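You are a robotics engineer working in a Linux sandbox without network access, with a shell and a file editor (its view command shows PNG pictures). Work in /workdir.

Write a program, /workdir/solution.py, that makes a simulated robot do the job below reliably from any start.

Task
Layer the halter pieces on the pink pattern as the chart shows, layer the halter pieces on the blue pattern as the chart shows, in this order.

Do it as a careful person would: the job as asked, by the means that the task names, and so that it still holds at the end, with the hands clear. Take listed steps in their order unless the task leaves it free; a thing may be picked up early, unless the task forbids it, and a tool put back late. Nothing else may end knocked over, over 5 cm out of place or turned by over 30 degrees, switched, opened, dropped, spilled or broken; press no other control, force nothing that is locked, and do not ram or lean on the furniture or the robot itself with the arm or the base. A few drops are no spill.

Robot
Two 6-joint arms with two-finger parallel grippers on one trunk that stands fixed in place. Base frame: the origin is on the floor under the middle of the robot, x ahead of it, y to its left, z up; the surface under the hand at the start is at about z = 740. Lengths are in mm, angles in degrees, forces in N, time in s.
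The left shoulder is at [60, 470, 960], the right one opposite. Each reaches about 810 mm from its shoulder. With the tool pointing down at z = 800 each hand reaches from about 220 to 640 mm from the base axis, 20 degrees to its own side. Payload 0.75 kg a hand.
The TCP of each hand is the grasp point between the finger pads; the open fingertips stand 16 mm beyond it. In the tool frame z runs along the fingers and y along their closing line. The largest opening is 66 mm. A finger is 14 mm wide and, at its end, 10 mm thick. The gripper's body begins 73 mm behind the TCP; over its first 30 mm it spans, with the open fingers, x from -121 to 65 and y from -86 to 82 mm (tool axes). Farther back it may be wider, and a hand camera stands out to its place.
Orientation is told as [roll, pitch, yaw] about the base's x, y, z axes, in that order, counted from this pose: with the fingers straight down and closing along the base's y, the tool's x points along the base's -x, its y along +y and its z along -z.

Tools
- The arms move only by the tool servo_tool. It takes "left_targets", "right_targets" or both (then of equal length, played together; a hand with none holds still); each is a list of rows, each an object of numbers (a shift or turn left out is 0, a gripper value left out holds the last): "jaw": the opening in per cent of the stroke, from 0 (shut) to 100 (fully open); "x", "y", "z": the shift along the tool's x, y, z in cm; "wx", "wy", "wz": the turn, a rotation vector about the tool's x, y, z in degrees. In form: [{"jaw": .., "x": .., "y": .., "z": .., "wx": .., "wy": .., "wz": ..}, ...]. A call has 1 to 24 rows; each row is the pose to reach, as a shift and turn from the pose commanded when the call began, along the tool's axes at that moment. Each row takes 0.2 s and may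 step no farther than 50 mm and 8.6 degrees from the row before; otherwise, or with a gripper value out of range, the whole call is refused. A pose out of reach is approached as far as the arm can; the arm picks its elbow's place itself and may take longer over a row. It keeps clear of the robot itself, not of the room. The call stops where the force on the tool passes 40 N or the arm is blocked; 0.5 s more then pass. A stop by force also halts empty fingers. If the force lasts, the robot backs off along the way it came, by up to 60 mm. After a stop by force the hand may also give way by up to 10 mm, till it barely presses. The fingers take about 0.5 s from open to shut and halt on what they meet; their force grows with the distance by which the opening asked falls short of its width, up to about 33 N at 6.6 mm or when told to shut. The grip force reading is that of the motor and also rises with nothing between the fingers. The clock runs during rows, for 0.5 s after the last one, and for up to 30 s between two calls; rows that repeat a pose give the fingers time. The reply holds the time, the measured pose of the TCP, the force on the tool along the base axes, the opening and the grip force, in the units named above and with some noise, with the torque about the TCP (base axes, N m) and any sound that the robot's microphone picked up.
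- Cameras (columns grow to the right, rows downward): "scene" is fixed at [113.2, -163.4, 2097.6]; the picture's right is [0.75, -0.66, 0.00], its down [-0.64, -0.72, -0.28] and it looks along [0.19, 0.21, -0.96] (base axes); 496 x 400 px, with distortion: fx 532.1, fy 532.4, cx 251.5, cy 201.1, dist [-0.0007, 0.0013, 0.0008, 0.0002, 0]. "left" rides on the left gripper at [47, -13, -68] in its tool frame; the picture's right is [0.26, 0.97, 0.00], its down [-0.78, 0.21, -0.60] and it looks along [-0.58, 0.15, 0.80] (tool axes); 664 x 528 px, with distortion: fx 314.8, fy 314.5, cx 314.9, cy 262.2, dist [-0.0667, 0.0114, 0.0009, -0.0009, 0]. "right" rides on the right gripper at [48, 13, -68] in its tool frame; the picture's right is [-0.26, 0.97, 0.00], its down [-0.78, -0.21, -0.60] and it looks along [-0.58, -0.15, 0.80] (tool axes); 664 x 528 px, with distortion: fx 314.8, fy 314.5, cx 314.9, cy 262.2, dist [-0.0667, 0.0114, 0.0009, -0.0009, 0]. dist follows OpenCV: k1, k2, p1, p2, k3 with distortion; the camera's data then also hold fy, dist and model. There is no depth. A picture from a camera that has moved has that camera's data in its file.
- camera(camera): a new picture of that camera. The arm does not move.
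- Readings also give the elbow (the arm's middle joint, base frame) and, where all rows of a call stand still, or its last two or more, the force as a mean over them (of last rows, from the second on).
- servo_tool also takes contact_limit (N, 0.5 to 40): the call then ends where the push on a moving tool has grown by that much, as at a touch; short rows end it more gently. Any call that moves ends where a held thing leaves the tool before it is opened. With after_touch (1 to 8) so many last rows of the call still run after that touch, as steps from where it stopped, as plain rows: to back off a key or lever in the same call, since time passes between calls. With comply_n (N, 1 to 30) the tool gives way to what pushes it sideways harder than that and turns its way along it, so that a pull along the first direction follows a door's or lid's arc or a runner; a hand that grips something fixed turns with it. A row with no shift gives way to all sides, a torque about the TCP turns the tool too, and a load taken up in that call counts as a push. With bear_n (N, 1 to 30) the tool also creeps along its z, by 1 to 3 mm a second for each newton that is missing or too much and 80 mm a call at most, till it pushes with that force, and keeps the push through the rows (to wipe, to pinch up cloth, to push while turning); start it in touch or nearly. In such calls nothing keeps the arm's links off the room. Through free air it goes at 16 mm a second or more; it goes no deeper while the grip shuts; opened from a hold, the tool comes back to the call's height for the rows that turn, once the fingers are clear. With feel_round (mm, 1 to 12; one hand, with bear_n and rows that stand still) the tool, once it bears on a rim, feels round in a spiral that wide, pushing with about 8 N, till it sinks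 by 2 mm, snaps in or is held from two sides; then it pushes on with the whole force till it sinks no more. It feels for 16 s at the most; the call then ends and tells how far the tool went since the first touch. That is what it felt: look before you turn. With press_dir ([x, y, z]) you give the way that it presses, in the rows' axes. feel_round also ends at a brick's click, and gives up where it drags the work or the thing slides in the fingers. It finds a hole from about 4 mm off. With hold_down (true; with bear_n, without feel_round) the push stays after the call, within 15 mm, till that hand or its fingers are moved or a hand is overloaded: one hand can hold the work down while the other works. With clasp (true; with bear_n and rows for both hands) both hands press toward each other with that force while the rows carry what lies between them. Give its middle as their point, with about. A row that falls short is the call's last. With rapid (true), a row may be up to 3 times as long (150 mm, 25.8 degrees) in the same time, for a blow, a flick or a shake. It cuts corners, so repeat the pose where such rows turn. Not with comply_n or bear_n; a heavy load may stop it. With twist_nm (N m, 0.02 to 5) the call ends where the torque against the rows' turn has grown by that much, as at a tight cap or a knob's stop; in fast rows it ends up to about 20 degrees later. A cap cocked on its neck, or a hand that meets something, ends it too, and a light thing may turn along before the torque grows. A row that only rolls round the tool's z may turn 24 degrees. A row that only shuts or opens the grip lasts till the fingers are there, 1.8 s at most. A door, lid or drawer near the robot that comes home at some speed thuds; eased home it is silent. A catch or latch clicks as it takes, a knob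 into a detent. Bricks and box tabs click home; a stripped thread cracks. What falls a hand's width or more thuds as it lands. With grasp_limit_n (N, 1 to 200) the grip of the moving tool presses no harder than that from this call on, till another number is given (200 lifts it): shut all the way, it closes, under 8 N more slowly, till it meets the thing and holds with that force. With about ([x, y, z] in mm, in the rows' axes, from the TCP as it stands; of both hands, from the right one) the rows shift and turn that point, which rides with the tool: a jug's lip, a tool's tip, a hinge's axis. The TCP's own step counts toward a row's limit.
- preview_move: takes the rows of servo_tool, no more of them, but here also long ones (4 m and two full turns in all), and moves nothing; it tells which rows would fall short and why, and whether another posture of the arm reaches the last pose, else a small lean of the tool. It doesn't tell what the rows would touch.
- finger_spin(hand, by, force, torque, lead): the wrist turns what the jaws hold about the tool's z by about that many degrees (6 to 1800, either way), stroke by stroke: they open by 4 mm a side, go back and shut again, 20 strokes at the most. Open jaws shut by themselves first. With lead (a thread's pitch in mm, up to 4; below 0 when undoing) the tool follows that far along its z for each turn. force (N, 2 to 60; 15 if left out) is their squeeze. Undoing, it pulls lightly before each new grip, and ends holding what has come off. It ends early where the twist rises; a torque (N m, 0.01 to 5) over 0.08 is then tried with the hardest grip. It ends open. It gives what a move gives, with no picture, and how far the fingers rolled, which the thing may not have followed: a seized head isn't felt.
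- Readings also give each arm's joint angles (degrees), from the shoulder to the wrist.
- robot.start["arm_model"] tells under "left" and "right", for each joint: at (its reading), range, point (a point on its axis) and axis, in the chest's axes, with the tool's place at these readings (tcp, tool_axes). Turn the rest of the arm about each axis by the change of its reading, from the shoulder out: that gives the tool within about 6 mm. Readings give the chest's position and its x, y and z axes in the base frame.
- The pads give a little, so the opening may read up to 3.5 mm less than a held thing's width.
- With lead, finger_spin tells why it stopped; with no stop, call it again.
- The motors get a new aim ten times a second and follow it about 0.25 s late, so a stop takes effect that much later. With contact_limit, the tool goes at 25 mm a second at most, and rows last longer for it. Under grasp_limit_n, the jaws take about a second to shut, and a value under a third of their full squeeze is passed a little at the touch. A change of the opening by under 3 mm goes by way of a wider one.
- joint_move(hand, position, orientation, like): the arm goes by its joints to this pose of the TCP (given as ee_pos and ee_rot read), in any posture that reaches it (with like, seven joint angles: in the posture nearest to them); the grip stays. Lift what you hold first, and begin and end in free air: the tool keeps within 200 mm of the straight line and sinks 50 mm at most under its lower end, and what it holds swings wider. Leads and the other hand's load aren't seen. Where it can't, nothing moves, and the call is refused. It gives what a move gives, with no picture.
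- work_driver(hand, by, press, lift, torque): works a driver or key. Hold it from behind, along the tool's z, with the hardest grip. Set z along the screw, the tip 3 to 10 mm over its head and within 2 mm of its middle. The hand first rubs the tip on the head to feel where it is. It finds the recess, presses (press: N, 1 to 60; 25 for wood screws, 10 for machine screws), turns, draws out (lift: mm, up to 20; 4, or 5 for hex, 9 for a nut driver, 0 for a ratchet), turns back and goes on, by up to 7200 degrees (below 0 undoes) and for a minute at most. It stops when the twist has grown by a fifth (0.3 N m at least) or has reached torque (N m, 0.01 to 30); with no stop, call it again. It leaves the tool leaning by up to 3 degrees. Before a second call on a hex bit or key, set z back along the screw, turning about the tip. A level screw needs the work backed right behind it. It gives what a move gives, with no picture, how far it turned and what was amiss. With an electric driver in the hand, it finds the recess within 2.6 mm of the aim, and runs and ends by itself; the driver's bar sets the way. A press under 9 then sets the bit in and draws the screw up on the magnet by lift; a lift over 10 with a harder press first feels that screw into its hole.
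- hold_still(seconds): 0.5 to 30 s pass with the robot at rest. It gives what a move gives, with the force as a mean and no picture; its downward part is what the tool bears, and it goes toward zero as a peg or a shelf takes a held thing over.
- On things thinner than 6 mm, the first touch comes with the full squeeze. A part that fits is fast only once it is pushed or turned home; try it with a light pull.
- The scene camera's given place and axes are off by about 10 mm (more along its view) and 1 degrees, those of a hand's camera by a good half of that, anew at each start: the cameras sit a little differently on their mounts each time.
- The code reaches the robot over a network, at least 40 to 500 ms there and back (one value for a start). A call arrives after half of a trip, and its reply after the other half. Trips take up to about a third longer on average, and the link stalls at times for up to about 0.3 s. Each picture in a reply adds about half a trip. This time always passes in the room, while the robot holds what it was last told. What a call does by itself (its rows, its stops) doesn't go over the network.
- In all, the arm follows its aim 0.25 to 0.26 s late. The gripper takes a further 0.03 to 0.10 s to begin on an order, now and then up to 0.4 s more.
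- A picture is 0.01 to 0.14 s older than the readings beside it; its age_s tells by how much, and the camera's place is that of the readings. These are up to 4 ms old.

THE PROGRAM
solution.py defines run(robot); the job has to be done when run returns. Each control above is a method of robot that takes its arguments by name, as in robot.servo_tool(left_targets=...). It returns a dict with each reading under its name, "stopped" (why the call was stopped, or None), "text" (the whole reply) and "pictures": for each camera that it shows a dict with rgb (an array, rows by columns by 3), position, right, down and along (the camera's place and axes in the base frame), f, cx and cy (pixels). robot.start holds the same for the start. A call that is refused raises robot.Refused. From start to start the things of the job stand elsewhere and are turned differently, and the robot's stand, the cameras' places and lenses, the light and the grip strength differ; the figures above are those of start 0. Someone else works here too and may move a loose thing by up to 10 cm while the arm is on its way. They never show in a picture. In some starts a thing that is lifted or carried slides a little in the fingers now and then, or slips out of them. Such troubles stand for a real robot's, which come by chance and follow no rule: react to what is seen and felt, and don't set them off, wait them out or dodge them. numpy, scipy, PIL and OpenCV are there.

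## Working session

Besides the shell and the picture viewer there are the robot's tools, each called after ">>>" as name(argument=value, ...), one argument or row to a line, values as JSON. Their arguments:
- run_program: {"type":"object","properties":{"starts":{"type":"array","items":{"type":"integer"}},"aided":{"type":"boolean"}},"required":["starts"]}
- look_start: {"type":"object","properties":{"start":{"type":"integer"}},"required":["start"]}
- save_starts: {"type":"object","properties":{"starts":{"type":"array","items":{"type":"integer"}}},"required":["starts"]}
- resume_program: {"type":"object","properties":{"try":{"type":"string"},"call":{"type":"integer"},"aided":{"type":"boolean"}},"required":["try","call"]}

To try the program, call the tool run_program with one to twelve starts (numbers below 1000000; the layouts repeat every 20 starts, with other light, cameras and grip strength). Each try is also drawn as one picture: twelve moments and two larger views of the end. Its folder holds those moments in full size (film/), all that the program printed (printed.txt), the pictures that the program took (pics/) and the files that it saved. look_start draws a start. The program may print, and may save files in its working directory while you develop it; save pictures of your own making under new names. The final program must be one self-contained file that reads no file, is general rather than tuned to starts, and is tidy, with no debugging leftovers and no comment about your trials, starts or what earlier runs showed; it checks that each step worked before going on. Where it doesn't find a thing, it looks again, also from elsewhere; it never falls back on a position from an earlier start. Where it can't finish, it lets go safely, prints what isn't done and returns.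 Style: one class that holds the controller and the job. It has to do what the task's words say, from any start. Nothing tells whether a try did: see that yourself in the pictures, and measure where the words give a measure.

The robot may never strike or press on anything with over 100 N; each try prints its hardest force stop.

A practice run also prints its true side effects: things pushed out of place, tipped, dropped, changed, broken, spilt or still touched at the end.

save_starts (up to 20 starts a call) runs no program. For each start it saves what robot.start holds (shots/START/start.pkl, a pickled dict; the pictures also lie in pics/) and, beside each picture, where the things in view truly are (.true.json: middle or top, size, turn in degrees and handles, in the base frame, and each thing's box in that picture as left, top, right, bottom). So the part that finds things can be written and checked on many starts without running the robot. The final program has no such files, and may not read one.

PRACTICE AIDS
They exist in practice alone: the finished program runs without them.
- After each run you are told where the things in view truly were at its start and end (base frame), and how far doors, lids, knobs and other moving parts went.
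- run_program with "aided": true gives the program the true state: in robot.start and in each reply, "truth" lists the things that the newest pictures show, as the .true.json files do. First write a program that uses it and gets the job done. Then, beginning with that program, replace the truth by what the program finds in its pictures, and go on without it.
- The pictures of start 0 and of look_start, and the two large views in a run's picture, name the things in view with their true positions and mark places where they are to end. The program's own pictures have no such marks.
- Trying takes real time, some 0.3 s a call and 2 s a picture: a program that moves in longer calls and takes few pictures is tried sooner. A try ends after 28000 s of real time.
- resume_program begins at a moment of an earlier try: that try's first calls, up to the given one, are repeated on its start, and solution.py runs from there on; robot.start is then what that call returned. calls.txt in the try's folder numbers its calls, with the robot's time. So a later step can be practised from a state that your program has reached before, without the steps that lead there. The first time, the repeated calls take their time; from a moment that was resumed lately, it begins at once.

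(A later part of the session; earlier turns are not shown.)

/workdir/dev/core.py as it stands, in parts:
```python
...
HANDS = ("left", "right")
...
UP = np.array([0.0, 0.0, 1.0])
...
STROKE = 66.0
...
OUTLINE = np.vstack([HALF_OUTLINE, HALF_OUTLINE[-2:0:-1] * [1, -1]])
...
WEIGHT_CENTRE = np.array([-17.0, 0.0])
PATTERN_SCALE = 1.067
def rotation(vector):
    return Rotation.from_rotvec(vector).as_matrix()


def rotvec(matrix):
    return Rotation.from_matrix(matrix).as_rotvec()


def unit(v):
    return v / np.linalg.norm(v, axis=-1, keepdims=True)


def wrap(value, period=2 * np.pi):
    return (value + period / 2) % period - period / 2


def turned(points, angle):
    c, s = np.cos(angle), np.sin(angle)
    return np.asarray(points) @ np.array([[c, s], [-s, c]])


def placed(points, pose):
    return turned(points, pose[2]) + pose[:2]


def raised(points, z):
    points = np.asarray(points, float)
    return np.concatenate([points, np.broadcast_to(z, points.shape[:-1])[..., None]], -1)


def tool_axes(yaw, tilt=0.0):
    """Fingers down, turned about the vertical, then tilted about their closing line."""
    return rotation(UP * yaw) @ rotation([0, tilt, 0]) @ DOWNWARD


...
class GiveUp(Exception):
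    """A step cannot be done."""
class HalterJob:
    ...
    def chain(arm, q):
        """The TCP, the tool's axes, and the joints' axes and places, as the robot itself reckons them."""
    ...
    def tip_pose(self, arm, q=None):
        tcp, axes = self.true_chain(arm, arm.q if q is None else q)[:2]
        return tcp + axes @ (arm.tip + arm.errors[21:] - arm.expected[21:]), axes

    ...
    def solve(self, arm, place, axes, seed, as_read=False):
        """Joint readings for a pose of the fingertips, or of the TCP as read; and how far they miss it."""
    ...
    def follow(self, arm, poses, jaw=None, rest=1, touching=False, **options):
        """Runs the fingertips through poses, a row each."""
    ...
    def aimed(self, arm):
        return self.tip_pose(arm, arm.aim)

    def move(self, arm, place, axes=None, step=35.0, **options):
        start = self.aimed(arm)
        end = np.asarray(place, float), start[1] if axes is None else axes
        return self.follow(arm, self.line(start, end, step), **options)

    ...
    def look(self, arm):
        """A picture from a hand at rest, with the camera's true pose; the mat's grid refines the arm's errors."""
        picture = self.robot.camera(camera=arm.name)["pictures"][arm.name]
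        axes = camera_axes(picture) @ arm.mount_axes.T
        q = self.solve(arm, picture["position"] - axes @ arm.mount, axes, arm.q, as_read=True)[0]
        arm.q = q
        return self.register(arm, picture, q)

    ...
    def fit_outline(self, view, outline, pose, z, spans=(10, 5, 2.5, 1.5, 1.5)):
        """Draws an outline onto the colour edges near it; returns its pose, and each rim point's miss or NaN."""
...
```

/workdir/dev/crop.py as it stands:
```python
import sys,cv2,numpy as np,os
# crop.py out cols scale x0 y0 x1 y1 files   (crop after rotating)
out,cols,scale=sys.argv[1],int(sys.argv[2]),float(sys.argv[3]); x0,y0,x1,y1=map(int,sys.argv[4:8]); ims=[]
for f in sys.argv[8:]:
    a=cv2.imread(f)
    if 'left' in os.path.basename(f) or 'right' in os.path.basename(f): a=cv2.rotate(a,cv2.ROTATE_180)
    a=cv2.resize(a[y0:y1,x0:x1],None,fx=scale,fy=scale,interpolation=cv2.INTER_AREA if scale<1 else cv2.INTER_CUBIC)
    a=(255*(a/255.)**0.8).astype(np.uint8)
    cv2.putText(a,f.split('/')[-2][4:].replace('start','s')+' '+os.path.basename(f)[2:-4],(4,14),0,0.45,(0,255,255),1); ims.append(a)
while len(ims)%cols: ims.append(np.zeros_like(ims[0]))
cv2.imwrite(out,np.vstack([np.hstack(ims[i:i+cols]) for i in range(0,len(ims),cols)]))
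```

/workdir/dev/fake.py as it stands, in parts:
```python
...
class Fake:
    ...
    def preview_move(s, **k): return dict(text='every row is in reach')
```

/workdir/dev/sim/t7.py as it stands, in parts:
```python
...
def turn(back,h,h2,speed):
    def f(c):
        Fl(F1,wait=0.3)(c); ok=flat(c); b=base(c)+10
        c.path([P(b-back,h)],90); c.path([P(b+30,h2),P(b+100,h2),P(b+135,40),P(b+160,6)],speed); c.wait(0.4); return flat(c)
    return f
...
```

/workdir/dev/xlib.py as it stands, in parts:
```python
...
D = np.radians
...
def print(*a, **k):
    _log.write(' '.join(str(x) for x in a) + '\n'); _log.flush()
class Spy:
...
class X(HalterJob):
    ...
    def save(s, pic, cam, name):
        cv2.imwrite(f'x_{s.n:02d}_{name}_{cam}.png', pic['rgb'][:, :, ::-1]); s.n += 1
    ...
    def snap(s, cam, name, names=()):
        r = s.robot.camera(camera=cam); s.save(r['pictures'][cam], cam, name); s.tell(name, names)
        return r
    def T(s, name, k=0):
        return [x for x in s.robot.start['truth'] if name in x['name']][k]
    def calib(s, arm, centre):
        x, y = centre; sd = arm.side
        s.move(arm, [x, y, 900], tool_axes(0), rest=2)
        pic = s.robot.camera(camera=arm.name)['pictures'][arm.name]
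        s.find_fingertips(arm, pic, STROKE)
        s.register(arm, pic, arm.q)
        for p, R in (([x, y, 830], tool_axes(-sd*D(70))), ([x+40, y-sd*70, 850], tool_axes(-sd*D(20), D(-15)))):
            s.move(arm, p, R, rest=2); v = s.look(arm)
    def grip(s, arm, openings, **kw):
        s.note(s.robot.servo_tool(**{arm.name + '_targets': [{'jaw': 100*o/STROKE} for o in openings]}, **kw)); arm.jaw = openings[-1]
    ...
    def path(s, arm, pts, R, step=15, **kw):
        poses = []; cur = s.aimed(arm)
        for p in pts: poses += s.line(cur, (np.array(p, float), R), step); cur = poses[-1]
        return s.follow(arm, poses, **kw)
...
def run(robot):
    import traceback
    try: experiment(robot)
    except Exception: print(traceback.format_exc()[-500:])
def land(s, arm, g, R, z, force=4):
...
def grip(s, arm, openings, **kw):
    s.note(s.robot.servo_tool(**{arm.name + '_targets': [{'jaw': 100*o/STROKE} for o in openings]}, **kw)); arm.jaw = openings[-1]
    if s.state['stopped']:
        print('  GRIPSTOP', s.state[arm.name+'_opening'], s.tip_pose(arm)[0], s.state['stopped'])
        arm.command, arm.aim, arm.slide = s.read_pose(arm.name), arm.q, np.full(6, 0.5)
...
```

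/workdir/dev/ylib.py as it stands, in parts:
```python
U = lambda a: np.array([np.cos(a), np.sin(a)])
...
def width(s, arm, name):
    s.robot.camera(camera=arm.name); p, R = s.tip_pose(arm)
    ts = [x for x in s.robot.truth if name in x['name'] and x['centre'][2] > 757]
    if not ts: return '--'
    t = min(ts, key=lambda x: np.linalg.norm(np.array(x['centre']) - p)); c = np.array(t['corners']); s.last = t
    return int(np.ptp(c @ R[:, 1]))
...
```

>>> run_program(
  starts=[3,4,5,6,8,9],
  aided=true,
)

```text
start 3: the program ran to its end; ended at 305 s after 217 calls; force stops 1, the hardest at 40 N; side effects: ht gold on the floor; picture: runs/020_start3/film.png
truly, at the start (base frame, mm): gold piece middle [330.0, 316.0, 750.0]; gold piece middle [505.0, -30.0, 750.0]; mesh piece middle [471.0, 143.0, 750.0]; mesh piece middle [294.0, -376.0, 750.0]; lining piece middle [295.0, -30.0, 750.0]; lining piece middle [470.0, -203.0, 750.0]; triangle cup middle [476.0, 316.0, 763.0]; triangle cup middle [476.0, -376.0, 763.0]; pink pattern middle [312.0, 143.0, 751.0], turned -90.0 degrees; blue pattern middle [312.0, -203.0, 751.0], turned -90.0 degrees; green work board middle [400.0, -30.0, 744.0], turned -90.0 degrees; black thumb nut middle [715.0, -230.0, 1175.0], turned -90.0 degrees; black thumb nut middle [715.0, -290.0, 1175.0], turned -90.0 degrees
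truly, at the end (base frame, mm): gold piece middle [272.0, 104.0, 1.0]; gold piece middle [299.0, -204.0, 754.0]; mesh piece middle [471.0, 143.0, 750.0]; mesh piece middle [295.0, -376.0, 750.0]; lining piece middle [301.0, 144.0, 754.0]; lining piece middle [471.0, -203.0, 750.0]; triangle cup middle [476.0, 316.0, 763.0]; triangle cup middle [476.0, -376.0, 763.0]; pink pattern middle [312.0, 130.0, 751.0], turned -89.0 degrees; blue pattern middle [312.0, -203.0, 751.0], turned -90.0 degrees; green work board middle [400.0, -30.0, 744.0], turned -90.0 degrees; chart middle [716.0, -222.0, 873.0], turned -88.0 degrees

start 4: the program ran to its end; ended at 385 s after 263 calls; force stops 3, the hardest at 40 N; side effects: none; picture: runs/020_start4/film.png
truly, at the start (base frame, mm): gold piece middle [330.0, 316.0, 750.0]; gold piece middle [505.0, -30.0, 750.0]; mesh piece middle [471.0, 143.0, 750.0]; mesh piece middle [294.0, -376.0, 750.0]; lining piece middle [295.0, -30.0, 750.0]; lining piece middle [470.0, -203.0, 750.0]; triangle cup middle [476.0, 316.0, 763.0]; triangle cup middle [476.0, -376.0, 763.0]; pink pattern middle [312.0, 143.0, 751.0], turned -90.0 degrees; blue pattern middle [312.0, -203.0, 751.0], turned -90.0 degrees; green work board middle [400.0, -30.0, 744.0], turned -90.0 degrees; black thumb nut middle [715.0, -230.0, 1175.0], turned -90.0 degrees
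truly, at the end (base frame, mm): gold piece middle [223.0, 150.0, 756.0]; gold piece middle [299.0, -205.0, 754.0]; mesh piece middle [471.0, 143.0, 750.0]; mesh piece middle [294.0, -376.0, 750.0]; lining piece middle [314.0, 150.0, 757.0]; lining piece middle [293.0, -196.0, 757.0]; triangle cup middle [476.0, 316.0, 763.0]; triangle cup middle [476.0, -376.0, 763.0]; pink pattern middle [313.0, 127.0, 751.0], turned -90.0 degrees; blue pattern middle [312.0, -203.0, 751.0], turned -90.0 degrees; green work board middle [400.0, -30.0, 744.0], turned -90.0 degrees

start 5: the program ran to its end; ended at 260 s after 194 calls; force stops 2, the hardest at 40 N; side effects: none; picture: runs/020_start5/film.png
truly, at the start (base frame, mm): gold piece middle [329.0, 316.0, 750.0]; gold piece middle [505.0, -30.0, 750.0]; mesh piece middle [471.0, 143.0, 750.0]; mesh piece middle [295.0, -376.0, 750.0]; lining piece middle [295.0, -30.0, 750.0]; lining piece middle [471.0, -203.0, 750.0]; triangle cup middle [476.0, 316.0, 763.0]; triangle cup middle [476.0, -376.0, 763.0]; pink pattern middle [312.0, 143.0, 751.0], turned -90.0 degrees; blue pattern middle [312.0, -203.0, 751.0], turned -90.0 degrees; green work board middle [400.0, -30.0, 744.0], turned -90.0 degrees; black thumb nut middle [715.0, -230.0, 1175.0], turned -90.0 degrees
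truly, at the end (base frame, mm): gold piece middle [300.0, 303.0, 750.0]; gold piece middle [295.0, -205.0, 754.0]; mesh piece middle [471.0, 143.0, 750.0]; mesh piece middle [295.0, -376.0, 750.0]; lining piece middle [300.0, -30.0, 750.0]; lining piece middle [300.0, -203.0, 756.0]; triangle cup middle [476.0, 316.0, 763.0]; triangle cup middle [476.0, -376.0, 763.0]; pink pattern middle [312.0, 143.0, 751.0], turned -90.0 degrees; blue pattern middle [312.0, -203.0, 751.0], turned -90.0 degrees; green work board middle [400.0, -30.0, 744.0], turned -90.0 degrees

start 6: the program ran to its end; ended at 312 s after 217 calls; force stops 2, the hardest at 40 N; side effects: none; picture: runs/020_start6/film.png
truly, at the start (base frame, mm): gold piece middle [330.0, 316.0, 750.0]; gold piece middle [505.0, -30.0, 750.0]; mesh piece middle [471.0, 143.0, 750.0]; mesh piece middle [294.0, -376.0, 750.0]; lining piece middle [295.0, -30.0, 750.0]; lining piece middle [470.0, -203.0, 750.0]; triangle cup middle [476.0, 316.0, 763.0]; triangle cup middle [476.0, -376.0, 763.0]; pink pattern middle [312.0, 143.0, 751.0], turned -90.0 degrees; blue pattern middle [312.0, -203.0, 751.0], turned -90.0 degrees; green work board middle [400.0, -30.0, 744.0], turned -90.0 degrees
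truly, at the end (base frame, mm): gold piece middle [215.0, 163.0, 750.0]; gold piece middle [299.0, -198.0, 754.0]; mesh piece middle [471.0, 143.0, 750.0]; mesh piece middle [295.0, -376.0, 750.0]; lining piece middle [300.0, -30.0, 750.0]; lining piece middle [291.0, -198.0, 756.0]; triangle cup middle [476.0, 316.0, 763.0]; triangle cup middle [476.0, -376.0, 763.0]; pink pattern middle [312.0, 131.0, 751.0], turned -90.0 degrees; blue pattern middle [312.0, -203.0, 751.0], turned -90.0 degrees; green work board middle [400.0, -30.0, 744.0], turned -90.0 degrees; chart middle [738.0, -247.0, 873.0], turned -88.0 degrees

start 8: the program ran to its end; ended at 258 s after 191 calls; force stops 2, the hardest at 40 N; side effects: none; picture: runs/020_start8/film.png
truly, at the start (base frame, mm): gold piece middle [329.0, 316.0, 750.0]; gold piece middle [505.0, -30.0, 750.0]; mesh piece middle [471.0, 143.0, 750.0]; mesh piece middle [295.0, -376.0, 750.0]; lining piece middle [295.0, -30.0, 750.0]; lining piece middle [471.0, -203.0, 750.0]; triangle cup middle [476.0, 316.0, 763.0]; triangle cup middle [476.0, -376.0, 763.0]; pink pattern middle [312.0, 143.0, 751.0], turned -90.0 degrees; blue pattern middle [312.0, -203.0, 751.0], turned -90.0 degrees; green work board middle [400.0, -30.0, 744.0], turned -90.0 degrees; empty bobbin middle [715.0, 150.0, 1175.0], turned -90.0 degrees; brass thumb nut middle [715.0, 205.0, 1175.0], turned -90.0 degrees; black thumb nut middle [715.0, -230.0, 1175.0], turned -90.0 degrees; tension spring middle [715.0, 260.0, 1177.0], turned -90.0 degrees; black thumb nut middle [715.0, -290.0, 1175.0], turned -90.0 degrees
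truly, at the end (base frame, mm): gold piece middle [305.0, 294.0, 750.0]; gold piece middle [299.0, -202.0, 754.0]; mesh piece middle [471.0, 143.0, 750.0]; mesh piece middle [295.0, -376.0, 750.0]; lining piece middle [295.0, -30.0, 750.0]; lining piece middle [302.0, -201.0, 756.0]; triangle cup middle [476.0, 316.0, 763.0]; triangle cup middle [476.0, -376.0, 763.0]; pink pattern middle [312.0, 143.0, 751.0], turned -90.0 degrees; blue pattern middle [312.0, -203.0, 751.0], turned -90.0 degrees; spool cap middle [715.0, 315.0, 1175.0], turned -90.0 degrees; tension spring middle [715.0, 260.0, 1177.0], turned -90.0 degrees; brass thumb nut middle [715.0, 205.0, 1175.0], turned -90.0 degrees; empty bobbin middle [715.0, 150.0, 1175.0], turned -90.0 degrees; felt pad middle [778.0, 315.0, 1179.0], turned -90.0 degrees; tension disc middle [778.0, 260.0, 1179.0], turned -90.0 degrees

start 9: the program ran to its end; ended at 366 s after 258 calls; force stops 2, the hardest at 40 N; side effects: none; picture: runs/020_start9/film.png
truly, at the start (base frame, mm): gold piece middle [330.0, 316.0, 750.0]; gold piece middle [505.0, -30.0, 750.0]; mesh piece middle [471.0, 143.0, 750.0]; mesh piece middle [294.0, -376.0, 750.0]; lining piece middle [295.0, -30.0, 750.0]; lining piece middle [470.0, -203.0, 750.0]; triangle cup middle [476.0, 316.0, 763.0]; triangle cup middle [476.0, -376.0, 763.0]; pink pattern middle [312.0, 143.0, 751.0], turned -90.0 degrees; blue pattern middle [312.0, -203.0, 751.0], turned -90.0 degrees; green work board middle [400.0, -30.0, 744.0], turned -90.0 degrees; empty bobbin middle [715.0, 150.0, 1175.0], turned -90.0 degrees
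truly, at the end (base frame, mm): gold piece middle [296.0, 148.0, 754.0]; gold piece middle [296.0, -204.0, 754.0]; mesh piece middle [471.0, 143.0, 750.0]; mesh piece middle [294.0, -376.0, 750.0]; lining piece middle [299.0, 143.0, 757.0]; lining piece middle [291.0, -201.0, 756.0]; triangle cup middle [476.0, 316.0, 763.0]; triangle cup middle [476.0, -376.0, 763.0]; pink pattern middle [312.0, 143.0, 751.0], turned -90.0 degrees; blue pattern middle [312.0, -203.0, 751.0], turned -90.0 degrees; green work board middle [400.0, -30.0, 744.0], turned -90.0 degrees
```

```bash
cd /workdir; for s in 3 4 5 6 8 9; do echo s$s; grep -h -E "HANG|RESULT|Give|PINCH|  STOP" runs/020_start$s/log.txt | sed 's/PINCH 0//; s/RESULT/ =>/; s/stops//' | grep -v "raise" | cut -c1-200| tr -s ' '; done; python dev/crop.py tmp/a.png 6 0.7 130 60 500 400 runs/020_start{4,9}/x_*gold{a,b,s1*,d}_left.png runs/020_start{4,9}/x_*lining{a,b,s1*,d}_left.png
```

```text
s3
 [-7.6 0.9] z 750.2 0 1.2 tilt 0
HANG gold0 t0 0 N 45 o 1.2 w 144 carried 89 | c -41,-114 low -165 | 45:84 30:83 15:84 0:87 45:82 | slab N 30 200:75 165:75 130:75 100:75 165:91 205:99 205:99
 STOP left 101.7 stopped in row 11 (left hand): the force on the tool passed its limit at 40 N (the readings are from after the [273.3 123.7 760. ]
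 => fit 27/68 top 6.0
 [-5.4 -2.8] z 751.2 0 1.6 tilt 29
HANG lining0 t0 -30 N 29 o 1.6 w 100 carried 97 | c -12,-7 low -54 | 45:95 30:99 15:103 0:97 45:94 | slab N 30 200:144 165:143 130:144 100:145 165:141 205:137 205:136
 => fit 59/92 top 758.0
 [-8.3 0.9] z 748.8 0 1.6 tilt 0
HANG gold1 t0 -0 N 45 o 1.6 w 138 carried 104 | c -12,-34 low -87 | 45:105 30:104 15:103 0:100 45:99 | slab N 30 200:133 165:145 130:144 100:145 165:144 205:142 205:144
 => fit 64/83 top 760.0
 [-3.9 -0.1] z 749.1 0 0.7 tilt 0
<run_path>.GiveUp: reach [ 489.4 -209.3 843.1]
s4
 [-6. -0.5] z 749.4 1 1.6 tilt 0
HANG gold0 t0 -0 N 45 o 1.6 w 144 carried 91 | c -54,-105 low -153 | 45:73 30:75 15:83 0:96 45:78 | slab N 30 200:116 165:116 130:115 100:115 165:73 205:64 205:64
 STOP left 108.4 stopped in row 11 (left hand): the force on the tool passed its limit at 40 N (the readings are from after the [267.9 134.9 759. ]
 => fit 16/51 top 788.0
 [-4.5 0. ] z 749.5 0 1.4 tilt 7
HANG lining0 t0 -7 N 7 o 1.4 w 100 carried 85 | c -20,-34 low -87 | 45:87 30:91 15:85 0:102 45:87 | slab N 7 200:141 165:144 130:145 100:144 165:144 205:145 205:144
 => fit 41/119 top 769.0
 [-8.9 0.2] z 749.4 1 2.1 tilt 0
HANG gold1 t0 0 N 70 o 2.1 w 101 carried 88 | c -12,-39 low -93 | 45:83 30:80 15:81 0:92 45:89 | slab N -0 200:132 165:145 130:144 100:144 165:144 205:144 205:144
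 => fit 57/87 top 760.0
 [-4.7 0.9] z 750.9 0 1.7 tilt 30
HANG lining1 t0 -30 N 50 o 1.7 w 117 carried 114 | c -13,-26 low -78 | 45:116 30:115 15:113 0:109 45:110 | slab N 30 200:142 165:146 130:144 100:144 165:145 205:141 205:145
 => fit 55/79 top 770.0
s5
 [-7.6 -1.1] z 750.1 1 1.8 tilt 0
<run_path>.GiveUp: the left hand cannot reach [307. 200. 912.]
 STOP left 76.1 stopped in row 2 (left hand): the force on the tool passed its limit at 40 N (the readings are from after the [364.9 -26.2 751.4]
 [-5.6 -0.1] z 750.1 0 1.9 tilt 6
<run_path>.GiveUp: reach [346.2 -29.2 809.1]
 [-8.5 -1.2] z 750.0 0 1.9 tilt 0
HANG gold1 t0 -0 N 70 o 1.9 w 113 carried 71 | c -15,-42 low -92 | 45:96 30:86 15:81 0:78 45:89 | slab N 30 200:97 165:145 130:143 100:144 165:145 205:144 205:144
 => fit 40/86 top 763.0
 [-2.4 0.7] z 749.8 0 0.4 tilt 0
 [-8.6 -2.1] z 749.6 0 1.7 tilt 0
HANG lining1 t0 0 N 19 o 1.7 w 118 carried 106 | c -18,-35 low -86 | 45:105 30:123 15:123 0:121 45:108 | slab N 30 200:133 165:144 130:144 100:145 165:144 205:139 205:140
 => fit 60/83 top 763.0
s6
 [-7.2 -1.8] z 749.4 1 1.5 tilt 0
HANG gold0 t0 0 N 45 o 1.5 w 145 carried 68 | c -46,-115 low -163 | 45:48 30:50 15:55 0:59 45:55 | slab N 30 200:112 165:112 130:112 100:112 165:100 205:95 205:95
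 STOP left 103.5 stopped in row 11 (left hand): the force on the tool passed its limit at 40 N (the readings are from after the [263.1 138.2 760. ]
 => fit 19/38 top 774.0
 [-5. -0.4] z 749.7 0 1.4 tilt 6
<run_path>.GiveUp: reach [342.7 -30. 808.7]
 [-11.5 -0.2] z 749.9 0 1.6 tilt 0
HANG gold1 t0 -0 N 45 o 1.6 w 129 carried 131 | c -8,-37 low -88 | 45:130 30:137 15:140 0:141 45:134 | slab N 0 200:143 165:144 130:144 100:142 165:142 205:142 205:142
 => fit 57/76 top 761.0
 [-4.5 -0.3] z 750.4 0 0.9 tilt 0
HANG lining1 t0 0 N 21 o 0.9 w 111 carried 99 | c -10,-54 low -109 | 45:95 30:102 15:94 0:82 45:90 | slab N -0 200:105 165:145 130:145 100:146 165:145 205:146 205:145
 => fit 42/73 top 764.0
s8
 [-5.8 1.1] z 750.2 0 1.0 tilt 0
<run_path>.GiveUp: the left hand cannot reach [306. 197. 912.]
 STOP left 78.8 stopped in row 1 (left hand): the arm was blocked (arm near the robot's body); the commanded pose is now the m [194.3 243.3 790.9]
<run_path>.GiveUp: the left hand cannot reach [252. -41. 768.]
 [-7.4 -0.7] z 749.0 1 1.8 tilt 0
HANG gold1 t0 0 N 45 o 1.8 w 128 carried 133 | c -16,-33 low -76 | 45:132 30:136 15:141 0:145 45:132 | slab N -0 200:144 165:144 130:144 100:145 165:145 205:144 205:144
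 => fit 63/83 top 760.0
 [-5.9 -2.8] z 749.0 1 1.6 tilt 0
HANG lining1 t0 -1 N 21 o 1.6 w 103 carried 97 | c -13,-36 low -87 | 45:99 30:100 15:103 0:106 45:103 | slab N 1 200:141 165:146 130:144 100:143 165:142 205:143 205:143
 => fit 58/86 top 762.0
s9
 [-7.5 -1.4] z 750.6 0 1.6 tilt 29
HANG gold0 t0 -30 N 45 o 1.6 w 89 carried 92 | c -19,-41 low -92 | 45:98 30:91 15:102 0:104 45:99 | slab N 30 200:140 165:144 130:143 100:144 165:143 205:143 205:143
 => fit 50/75 top 766.0
 [-4.7 -2. ] z 750.7 0 1.6 tilt 29
HANG lining0 t0 -30 N 29 o 1.6 w 143 carried 129 | c -15,-22 low -70 | 45:141 30:144 15:141 0:135 45:133 | slab N 30 200:144 165:145 130:144 100:145 165:144 205:138 205:141
 => fit 54/83 top 771.0
 [-8. -1.1] z 750.3 1 1.6 tilt 0
HANG gold1 t0 0 N 70 o 1.6 w 130 carried 123 | c -10,-33 low -79 | 45:123 30:126 15:133 0:135 45:120 | slab N 30 200:143 165:144 130:145 100:144 165:145 205:140 205:139
 => fit 49/88 top 763.0
 [-4.2 -2.2] z 750.1 1 1.2 tilt 0
HANG lining1 t0 -0 N 21 o 1.1 w 109 carried 101 | c -14,-55 low -109 | 45:103 30:108 15:103 0:105 45:77 | slab N 0 200:123 165:145 130:145 100:145 165:144 205:145 205:145
 => fit 54/88 top 761.0
```

View /workdir/tmp/a.png

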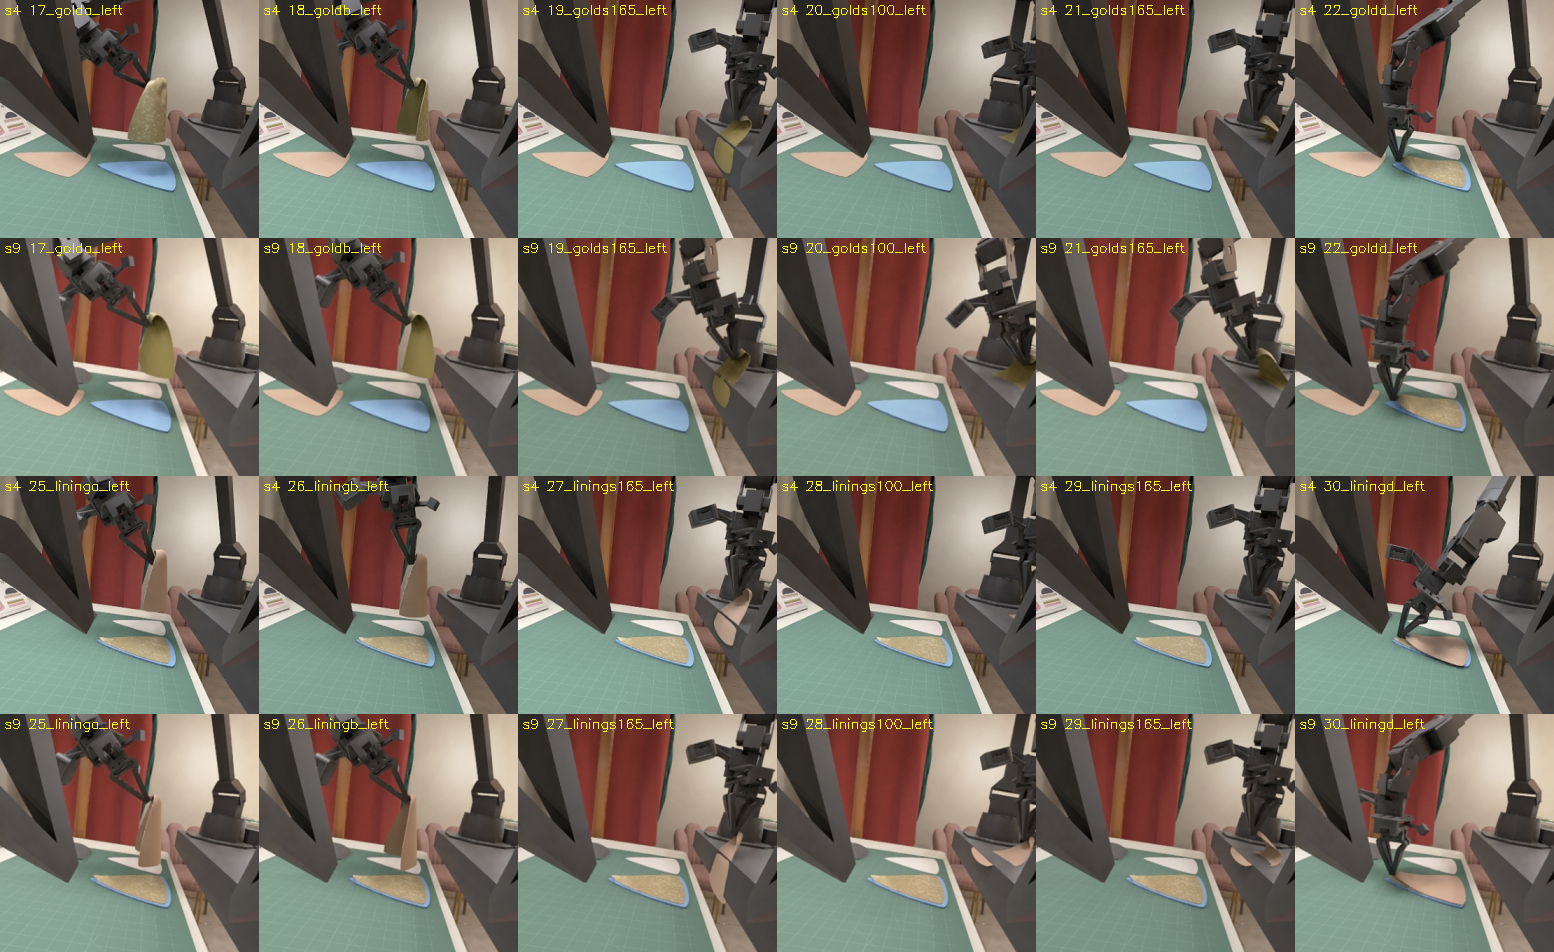

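```bash
cd /workdir; cat > dev/zlib.py <<'E'
def leaned(s, arm, place, yaw, pitch=0.0, roll=0.0):
    axes = rotation([roll, 0, 0]) @ tool_axes(yaw, pitch); hinge = np.cross(UP, unit((arm.points[1] - place)*[1, 1, 0]))
    for angle in D(np.arange(0, 50, 1.0)):
        tried = rotation(hinge*angle) @ axes
        if np.linalg.norm(place - 216*tried[:, 2] - arm.points[1]) < 583: return tried
    raise GiveUp(f'reach {place}')
def wound(arm, place, yaw):
    b = np.arctan2(*(np.asarray(place)[:2] - arm.points[1, :2])[::-1]); return b + wrap(yaw - b)
def travel(s, arm, *stops, step=30, **kw):
    here = np.r_[s.aimed(arm)[0], getattr(arm, 'turn', np.zeros(3))]; poses = []
    for stop in stops:
        stop = np.r_[stop, np.zeros(6 - len(stop))]
        count = int(max(np.linalg.norm(stop[:3] - here[:3])/step, np.abs(stop[3:] - here[3:]).max()/0.12)) + 1
        poses += [(r[:3], leaned(s, arm, r[:3], *r[3:])) for r in np.linspace(here, stop, count + 1)[1:]]; here = stop
    r = s.follow(arm, poses, **kw); arm.turn = here[3:]; return r
def preview(s, arm, place, axes):
    q, miss = s.solve(arm, place, axes, arm.aim)
    if miss > 1: return 'miss'
    p, R = s.chain(arm, q)[:2]; tcp, A = arm.command
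    v = np.r_[A.T @ (p - tcp)/10, np.degrees(rotvec(A.T @ R)), 75]
    return s.robot.preview_move(**{arm.name + '_targets': [dict(zip(("x", "y", "z", "wx", "wy", "wz", "jaw"), v.tolist()))]})['text']
def top(s, arm, name, near, z, tag):
    eye = np.asarray(near) + [25, 0]; p = s.aimed(arm)[0]
    if p[2] < 850: travel(s, arm, np.r_[p[:2], 860, arm.turn], rest=0)
    travel(s, arm, np.r_[eye, 900, 0, D(5)], jaw=STROKE, rest=2); v = s.look(arm); s.save(v.picture, arm.name, tag)
    pickle.dump((v.picture, v.place, v.axes, s.robot.truth), open(f'v_{s.n-1:02d}_{tag}.pkl', 'wb'))
    t = min((x for x in s.robot.truth if name in x['name']), key=lambda x: np.linalg.norm(np.array(x['centre'][:2]) - near)); c = np.array(t['centre'][:2]); s.t = t
    if 'pattern' in t['name']: return s.fit_outline(v, OUTLINE*PATTERN_SCALE, np.r_[c, 0], z)[0]
    a = np.pi if tag == 'gold' else 0.0
    pose, miss = s.fit_outline(v, OUTLINE, np.r_[c + arm.off - turned(WEIGHT_CENTRE, a), a], z, spans=(4, 2.5, 1.5, 1.5))
    s.fit = f"fit {(np.abs(miss) < 0.7).sum()}/{np.isfinite(miss).sum()} top {t['top_z']}"; return pose
def pinch_pose(s, arm, g, yaw):
    for t in D(np.array([0, -6, 6, -12, 12, -18, 18, -24, 24, -30, 28, -36])):
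        if np.linalg.norm(raised(g, 750) - 216*tool_axes(yaw, t)[:, 2] - arm.points[1]) < 578: yield t
def pinch(s, arm, pose, leading, st=8):
    g = placed([75 - st, 0], pose); yaw = wound(arm, g, pose[2] + np.pi*leading); h = arm.name
    ts = list(pinch_pose(s, arm, g, yaw)); travel(s, arm, np.r_[g + [25*(g[0] < 260), 0], 880, yaw, ts[0]], jaw=48, rest=0)
    for t in ts:
        text = preview(s, arm, raised(g, 748), tool_axes(yaw, t))
        if 'short' not in text and text != 'miss': break
        print('  preview', np.degrees(t), text[:110])
    R = tool_axes(yaw, t); arm.t0 = t
    travel(s, arm, np.r_[g + [12*(g[0] < 260), 0], 840, yaw, t], np.r_[g, 789, yaw, t], rest=0)
    for attempt in range(2):
        z = s.land(arm, g, R, 749); n = 0
        for i in range(5):
            s.grip(arm, [0], grasp_limit_n=200); n += bool(s.state['stopped'])
            if i and s.state[h+'_grasp_force'] > 14: break
        at = turned(s.tip_pose(arm)[0][:2] - pose[:2], -pose[2]) - [75, 0]
        stop = s.move(arm, raised(g, z+14), R, step=6, rest=1); o = s.state[h+'_opening']
        print('PINCH', h[0], at, 'z', round(z, 1), 'stops', n, o, 'tilt', round(np.degrees(t)))
        if o > 0.8 and not stop and at[0] < -4.5: return g, -at[0]
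        s.move(arm, raised(g, z + 4), R, step=6); s.grip(arm, [48]); s.move(arm, raised(g, 790), R); g = g - 2*U(pose[2])
    raise GiveUp('pinch')
E
cat > dev/e17.py <<'E'
def experiment(robot):
    import traceback
    s = X(Spy(robot)); rng = np.random.default_rng(int(robot.start['pictures']['left']['rgb'].sum()))
    home = lambda a: travel(s, a, np.r_[s.aimed(a)[0][:2], 930, a.turn], [330, 400*a.side, 930], rest=0)
    for n, pat in enumerate(('pink', 'blue')):
        arm = s.arms[HANDS[n]]; P = np.array(s.T(pat)['centre'][:2]); s.calib(arm, P + [60, 60*(1 - 2*n)]); s.move(arm, raised(P + [25, 0], 900), tool_axes(0)); arm.turn = np.zeros(3)
        arm.off = top(s, arm, pat, P, 753, pat)[:2] - P; print('off', arm.off); home(arm)
    for n, pat in enumerate(('pink', 'blue')):
        P = np.array(s.T(pat)['centre'][:2]); floor = 753
        for name in ('gold', 'mesh', 'lining'):
            arm, eye = s.arms[HANDS[n]], s.arms[HANDS[1 - n]]; flip = name == 'gold'; near = np.array(s.T(name, n)['centre'][:2])
            if not list(pinch_pose(s, arm, near + [-85 if flip else 85, 0], 0.0)): arm, eye = eye, arm
            pp = np.r_[P + arm.off, 0]; y0 = pp[1]; h = arm.name
            try:
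                pose = top(s, arm, name, near, 751, name); g, st = pinch(s, arm, pose, flip); u = U(pose[2]); yw, t0 = arm.turn[:2]
                travel(s, arm, *[np.r_[g - u*a, 750 + b, yw, t0*f] for a, b, f in ((15, 35, 1), (40, 85, .7), (60, 165, .3))], step=14, rest=0)
                for i, var in enumerate(rng.permutation(['Y1', 'Y2']) if flip else ['U']):
                    out = f'LAY {pat} {name} {h[0]} {var}'; W = lambda: f' {width(s, arm, name)}'
                    if i: travel(s, arm, [e[0] - 20, y0, 820, 0, D(20)], [e[0] - 30, y0, 915], step=14, rest=0)
                    if var == 'U':
                        travel(s, arm, [235, y0, 912], step=20, rest=0); travel(s, arm, [200, y0, 878], [100, y0, 878], step=10); out += W()
                    elif var == 'Y1':
                        travel(s, arm, [215, y0, 912], step=20, rest=0); travel(s, arm, [180, y0, 890], [150, y0, 874], [15, y0, 874], step=10); out += W(); s.snap('scene', 'Y1')
                    else:
                        sd = arm.side; yi = y0 + 50*sd; Y = -sd*np.pi
                        travel(s, arm, [235, yi, 912, Y], step=20, rest=0); travel(s, arm, [200, yi, 878, Y], [70, yi, 878, Y], step=10); out += W(); s.snap('scene', 'Y2')
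                        travel(s, arm, *[[105 - 60*np.cos(a), yi - sd*(25 + 60*np.sin(a) - 25*np.cos(a)), 874, Y + sd*a] for a in D(np.array([30, 60, 90, 120, 150, 180]))], step=10); out += W(); s.snap('scene', 'Y2b')
                    t1 = D(22) if flip else max(t0, D(-12)); xe = pp[0] + (1 if flip else 75 - st - 1); hz = 26 if flip else 9
                    travel(s, arm, [165, y0, 876], [205, y0, 850], step=10, rest=1); out += W()
                    travel(s, eye, [pp[0] - 74, y0 - 152*arm.side, 941, 0, 0, arm.side*D(35)], rest=1)
                    if flip: e = np.array([max(xe - 45, 235), y0, floor + hz + 5]); travel(s, arm, [222, y0, 810, 0, t1], np.r_[e, 0, t1], step=9)
                    else: e = np.array([xe - 45, y0, floor + hz]); travel(s, arm, [max(235, xe - 150), y0, 805], [xe - 85, y0, 780, 0, t1], np.r_[e, 0, t1], step=9)
                    side = rng.choice([-12, 0, 12])
                    for k, (rem, dy) in enumerate(((None, 0), (25, side), (10, 0), (0, 0))):
                        if flip and not i and k in (1, 2): continue
                        if k: e = np.array([xe - rem, y0 + dy, floor + hz - (0 if flip or rem else 4)]); travel(s, arm, np.r_[e, 0, t1], step=5, rest=2)
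                        vs = [s.look(arm), s.look(eye)]; s.save(vs[0].picture, h, f'{name}{k}'); s.save(vs[1].picture, eye.name, f'{name}{k}')
                        pickle.dump(dict(views=[(v.picture, v.place, v.axes, v.on_grid) for v in vs], truth=s.robot.truth, tip=s.tip_pose(arm), P=P, offs=[arm.off, eye.off], floor=floor, name=name, st=st), open(f'w_{s.n-1:02d}_{pat}_{name}{i}{k}.pkl', 'wb'))
                    t = min((x for x in s.robot.truth if name in x['name']), key=lambda x: np.linalg.norm(np.array(x['centre'][:2]) - P)); q = np.array(t['corners'])
                    print(out, '| w', int(np.ptp(q[:, 1])), 'c', np.array(t['centre'][:2]) - P + [17, 0], 'dy', side, 'o', s.state[h + '_opening']); home(eye)
                s.grip(arm, [45]); travel(s, arm, np.r_[e + [25 if flip else 6, 0, 45], 0, t1], step=12, rest=0)
                c = top(s, arm, name, P - [17, 0], floor + 1.4, name + 'done')
                print('RESULT', c[:2] - pp[:2], 'ang', round(np.degrees(wrap(c[2])), 1), s.fit, 'all', [(np.array(x['centre'][:2]) - P + [17, 0]).astype(int).tolist() for x in s.robot.truth if 'piece' in x['name'] and np.linalg.norm(np.array(x['centre'][:2]) - P) < 90])
            except Exception:
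                print(traceback.format_exc()[-200:]); arm.aim = arm.q
                try: travel(s, arm, [260, s.aimed(arm)[0][1], 910, *arm.turn], [P[0] + 100, y0, 910]); s.grip(arm, [50]); home(eye)
                except Exception: print('lost'); return
            if arm.name != HANDS[n] or name == 'lining': home(arm)
            floor += 1.4
E
cat dev/core.py dev/xlib.py dev/ylib.py dev/zlib.py dev/e17.py > solution.py; cd tmp; cat > t.py <<'E'
import sys; sys.path[:0]=['/workdir','/workdir/dev']
import solution as m, fake, numpy as np
r=fake.Fake(int(sys.argv[1]),m)
m.X.find_fingertips=lambda *a:1
m.run(r); print(r.t)
E
cd w; for s in 4 0 2 15 16; do python ../t.py $s; grep -E "GiveUp:|Error|PINCH|prev" log.txt | cut -c1-120 | sed 's/PINCH//; s/z 7.*tilt//' | tr '\n' '|'; echo; done
```

```text
 0 [-7. -0.]  30|solution.GiveUp: the left hand cannot reach [297. 416. 766.]| 0 [-6.8 -0.4]  29|solution.GiveUp: reach [572.3  88.  900. ]| 0 [-7. -0.]  29|
 0 [-7. -0.]  30|solution.GiveUp: the left hand cannot reach [297. 416. 766.]| 0 [-6.8 -0.4]  29|solution.GiveUp: reach [572.3  88.  900. ]| 0 [-7. -0.]  29|
 0 [-7. -0.]  30|solution.GiveUp: the left hand cannot reach [297. 416. 766.]| 0 [-6.8 -0.4]  29|solution.GiveUp: reach [572.3  88.  900. ]| 0 [-7. -0.]  29|
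 0 [-7. -0.]  30|solution.GiveUp: the left hand cannot reach [297. 416. 766.]| 0 [-6.8 -0.4]  29|solution.GiveUp: reach [572.3  88.  900. ]| 0 [-7. -0.]  29|
 0 [-7. -0.]  30|solution.GiveUp: the left hand cannot reach [297. 416. 766.]| 0 [-6.8 -0.4]  29|solution.GiveUp: reach [572.3  88.  900. ]| 0 [-7. -0.]  29|Traceback (most recent call last):
  File "/workdir/tmp/w/../t.py", line 2, in <module>
    import solution as m, fake, numpy as np
  File "/workdir/solution.py", line 10, in <module>
    from scipy import ndimage
    from ._support_alternative_backends import *
    from scipy._lib._array_api import (
        is_cupy, is_jax, scipy_namespace_for, SCIPY_ARRAY_API
    )
    from scipy._lib.array_api_compat import (
    ...<11 lines>...
    )
    from numpy import *  # noqa: F403  # pyright: ignore[reportWildcardImportFromLibrary]
    ^^^^^^^^^^^^^^^^^^^
    from ._private.utils import *
    import importlib.metadata
    import zipfile
    crc32 = zlib.crc32
            ^^^^^^^^^^
AttributeError: module 'zlib' has no attribute 'crc32'
Traceback (most recent call last):
  File "/workdir/tmp/w/../t.py", line 2, in <module>
    import solution as m, fake, numpy as np
  File "/workdir/solution.py", line 10, in <module>
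    from scipy import ndimage
AttributeError: module 'zlib' has no attribute 'crc32'
Traceback (most recent call last):
  File "/workdir/tmp/w/../t.py", line 2, in <module>
    import solution as m, fake, numpy as np
  File "/workdir/solution.py", line 10, in <module>
    from scipy import ndimage
AttributeError: module 'zlib' has no attribute 'crc32'
Traceback (most recent call last):
  File "/workdir/tmp/w/../t.py", line 2, in <module>
    import solution as m, fake, numpy as np
  File "/workdir/solution.py", line 10, in <module>
    from scipy import ndimage
AttributeError: module 'zlib' has no attribute 'crc32'
Traceback (most recent call last):
  File "/workdir/tmp/w/../t.py", line 2, in <module>
    import solution as m, fake, numpy as np
  File "/workdir/solution.py", line 10, in <module>
    from scipy import ndimage
ImportError: Failed to import 'zlib.decompress' - cannot initialise module strings. String compression was configured with the C macro 'CYTHON_COMPRESS_STRINGS=1'.
```

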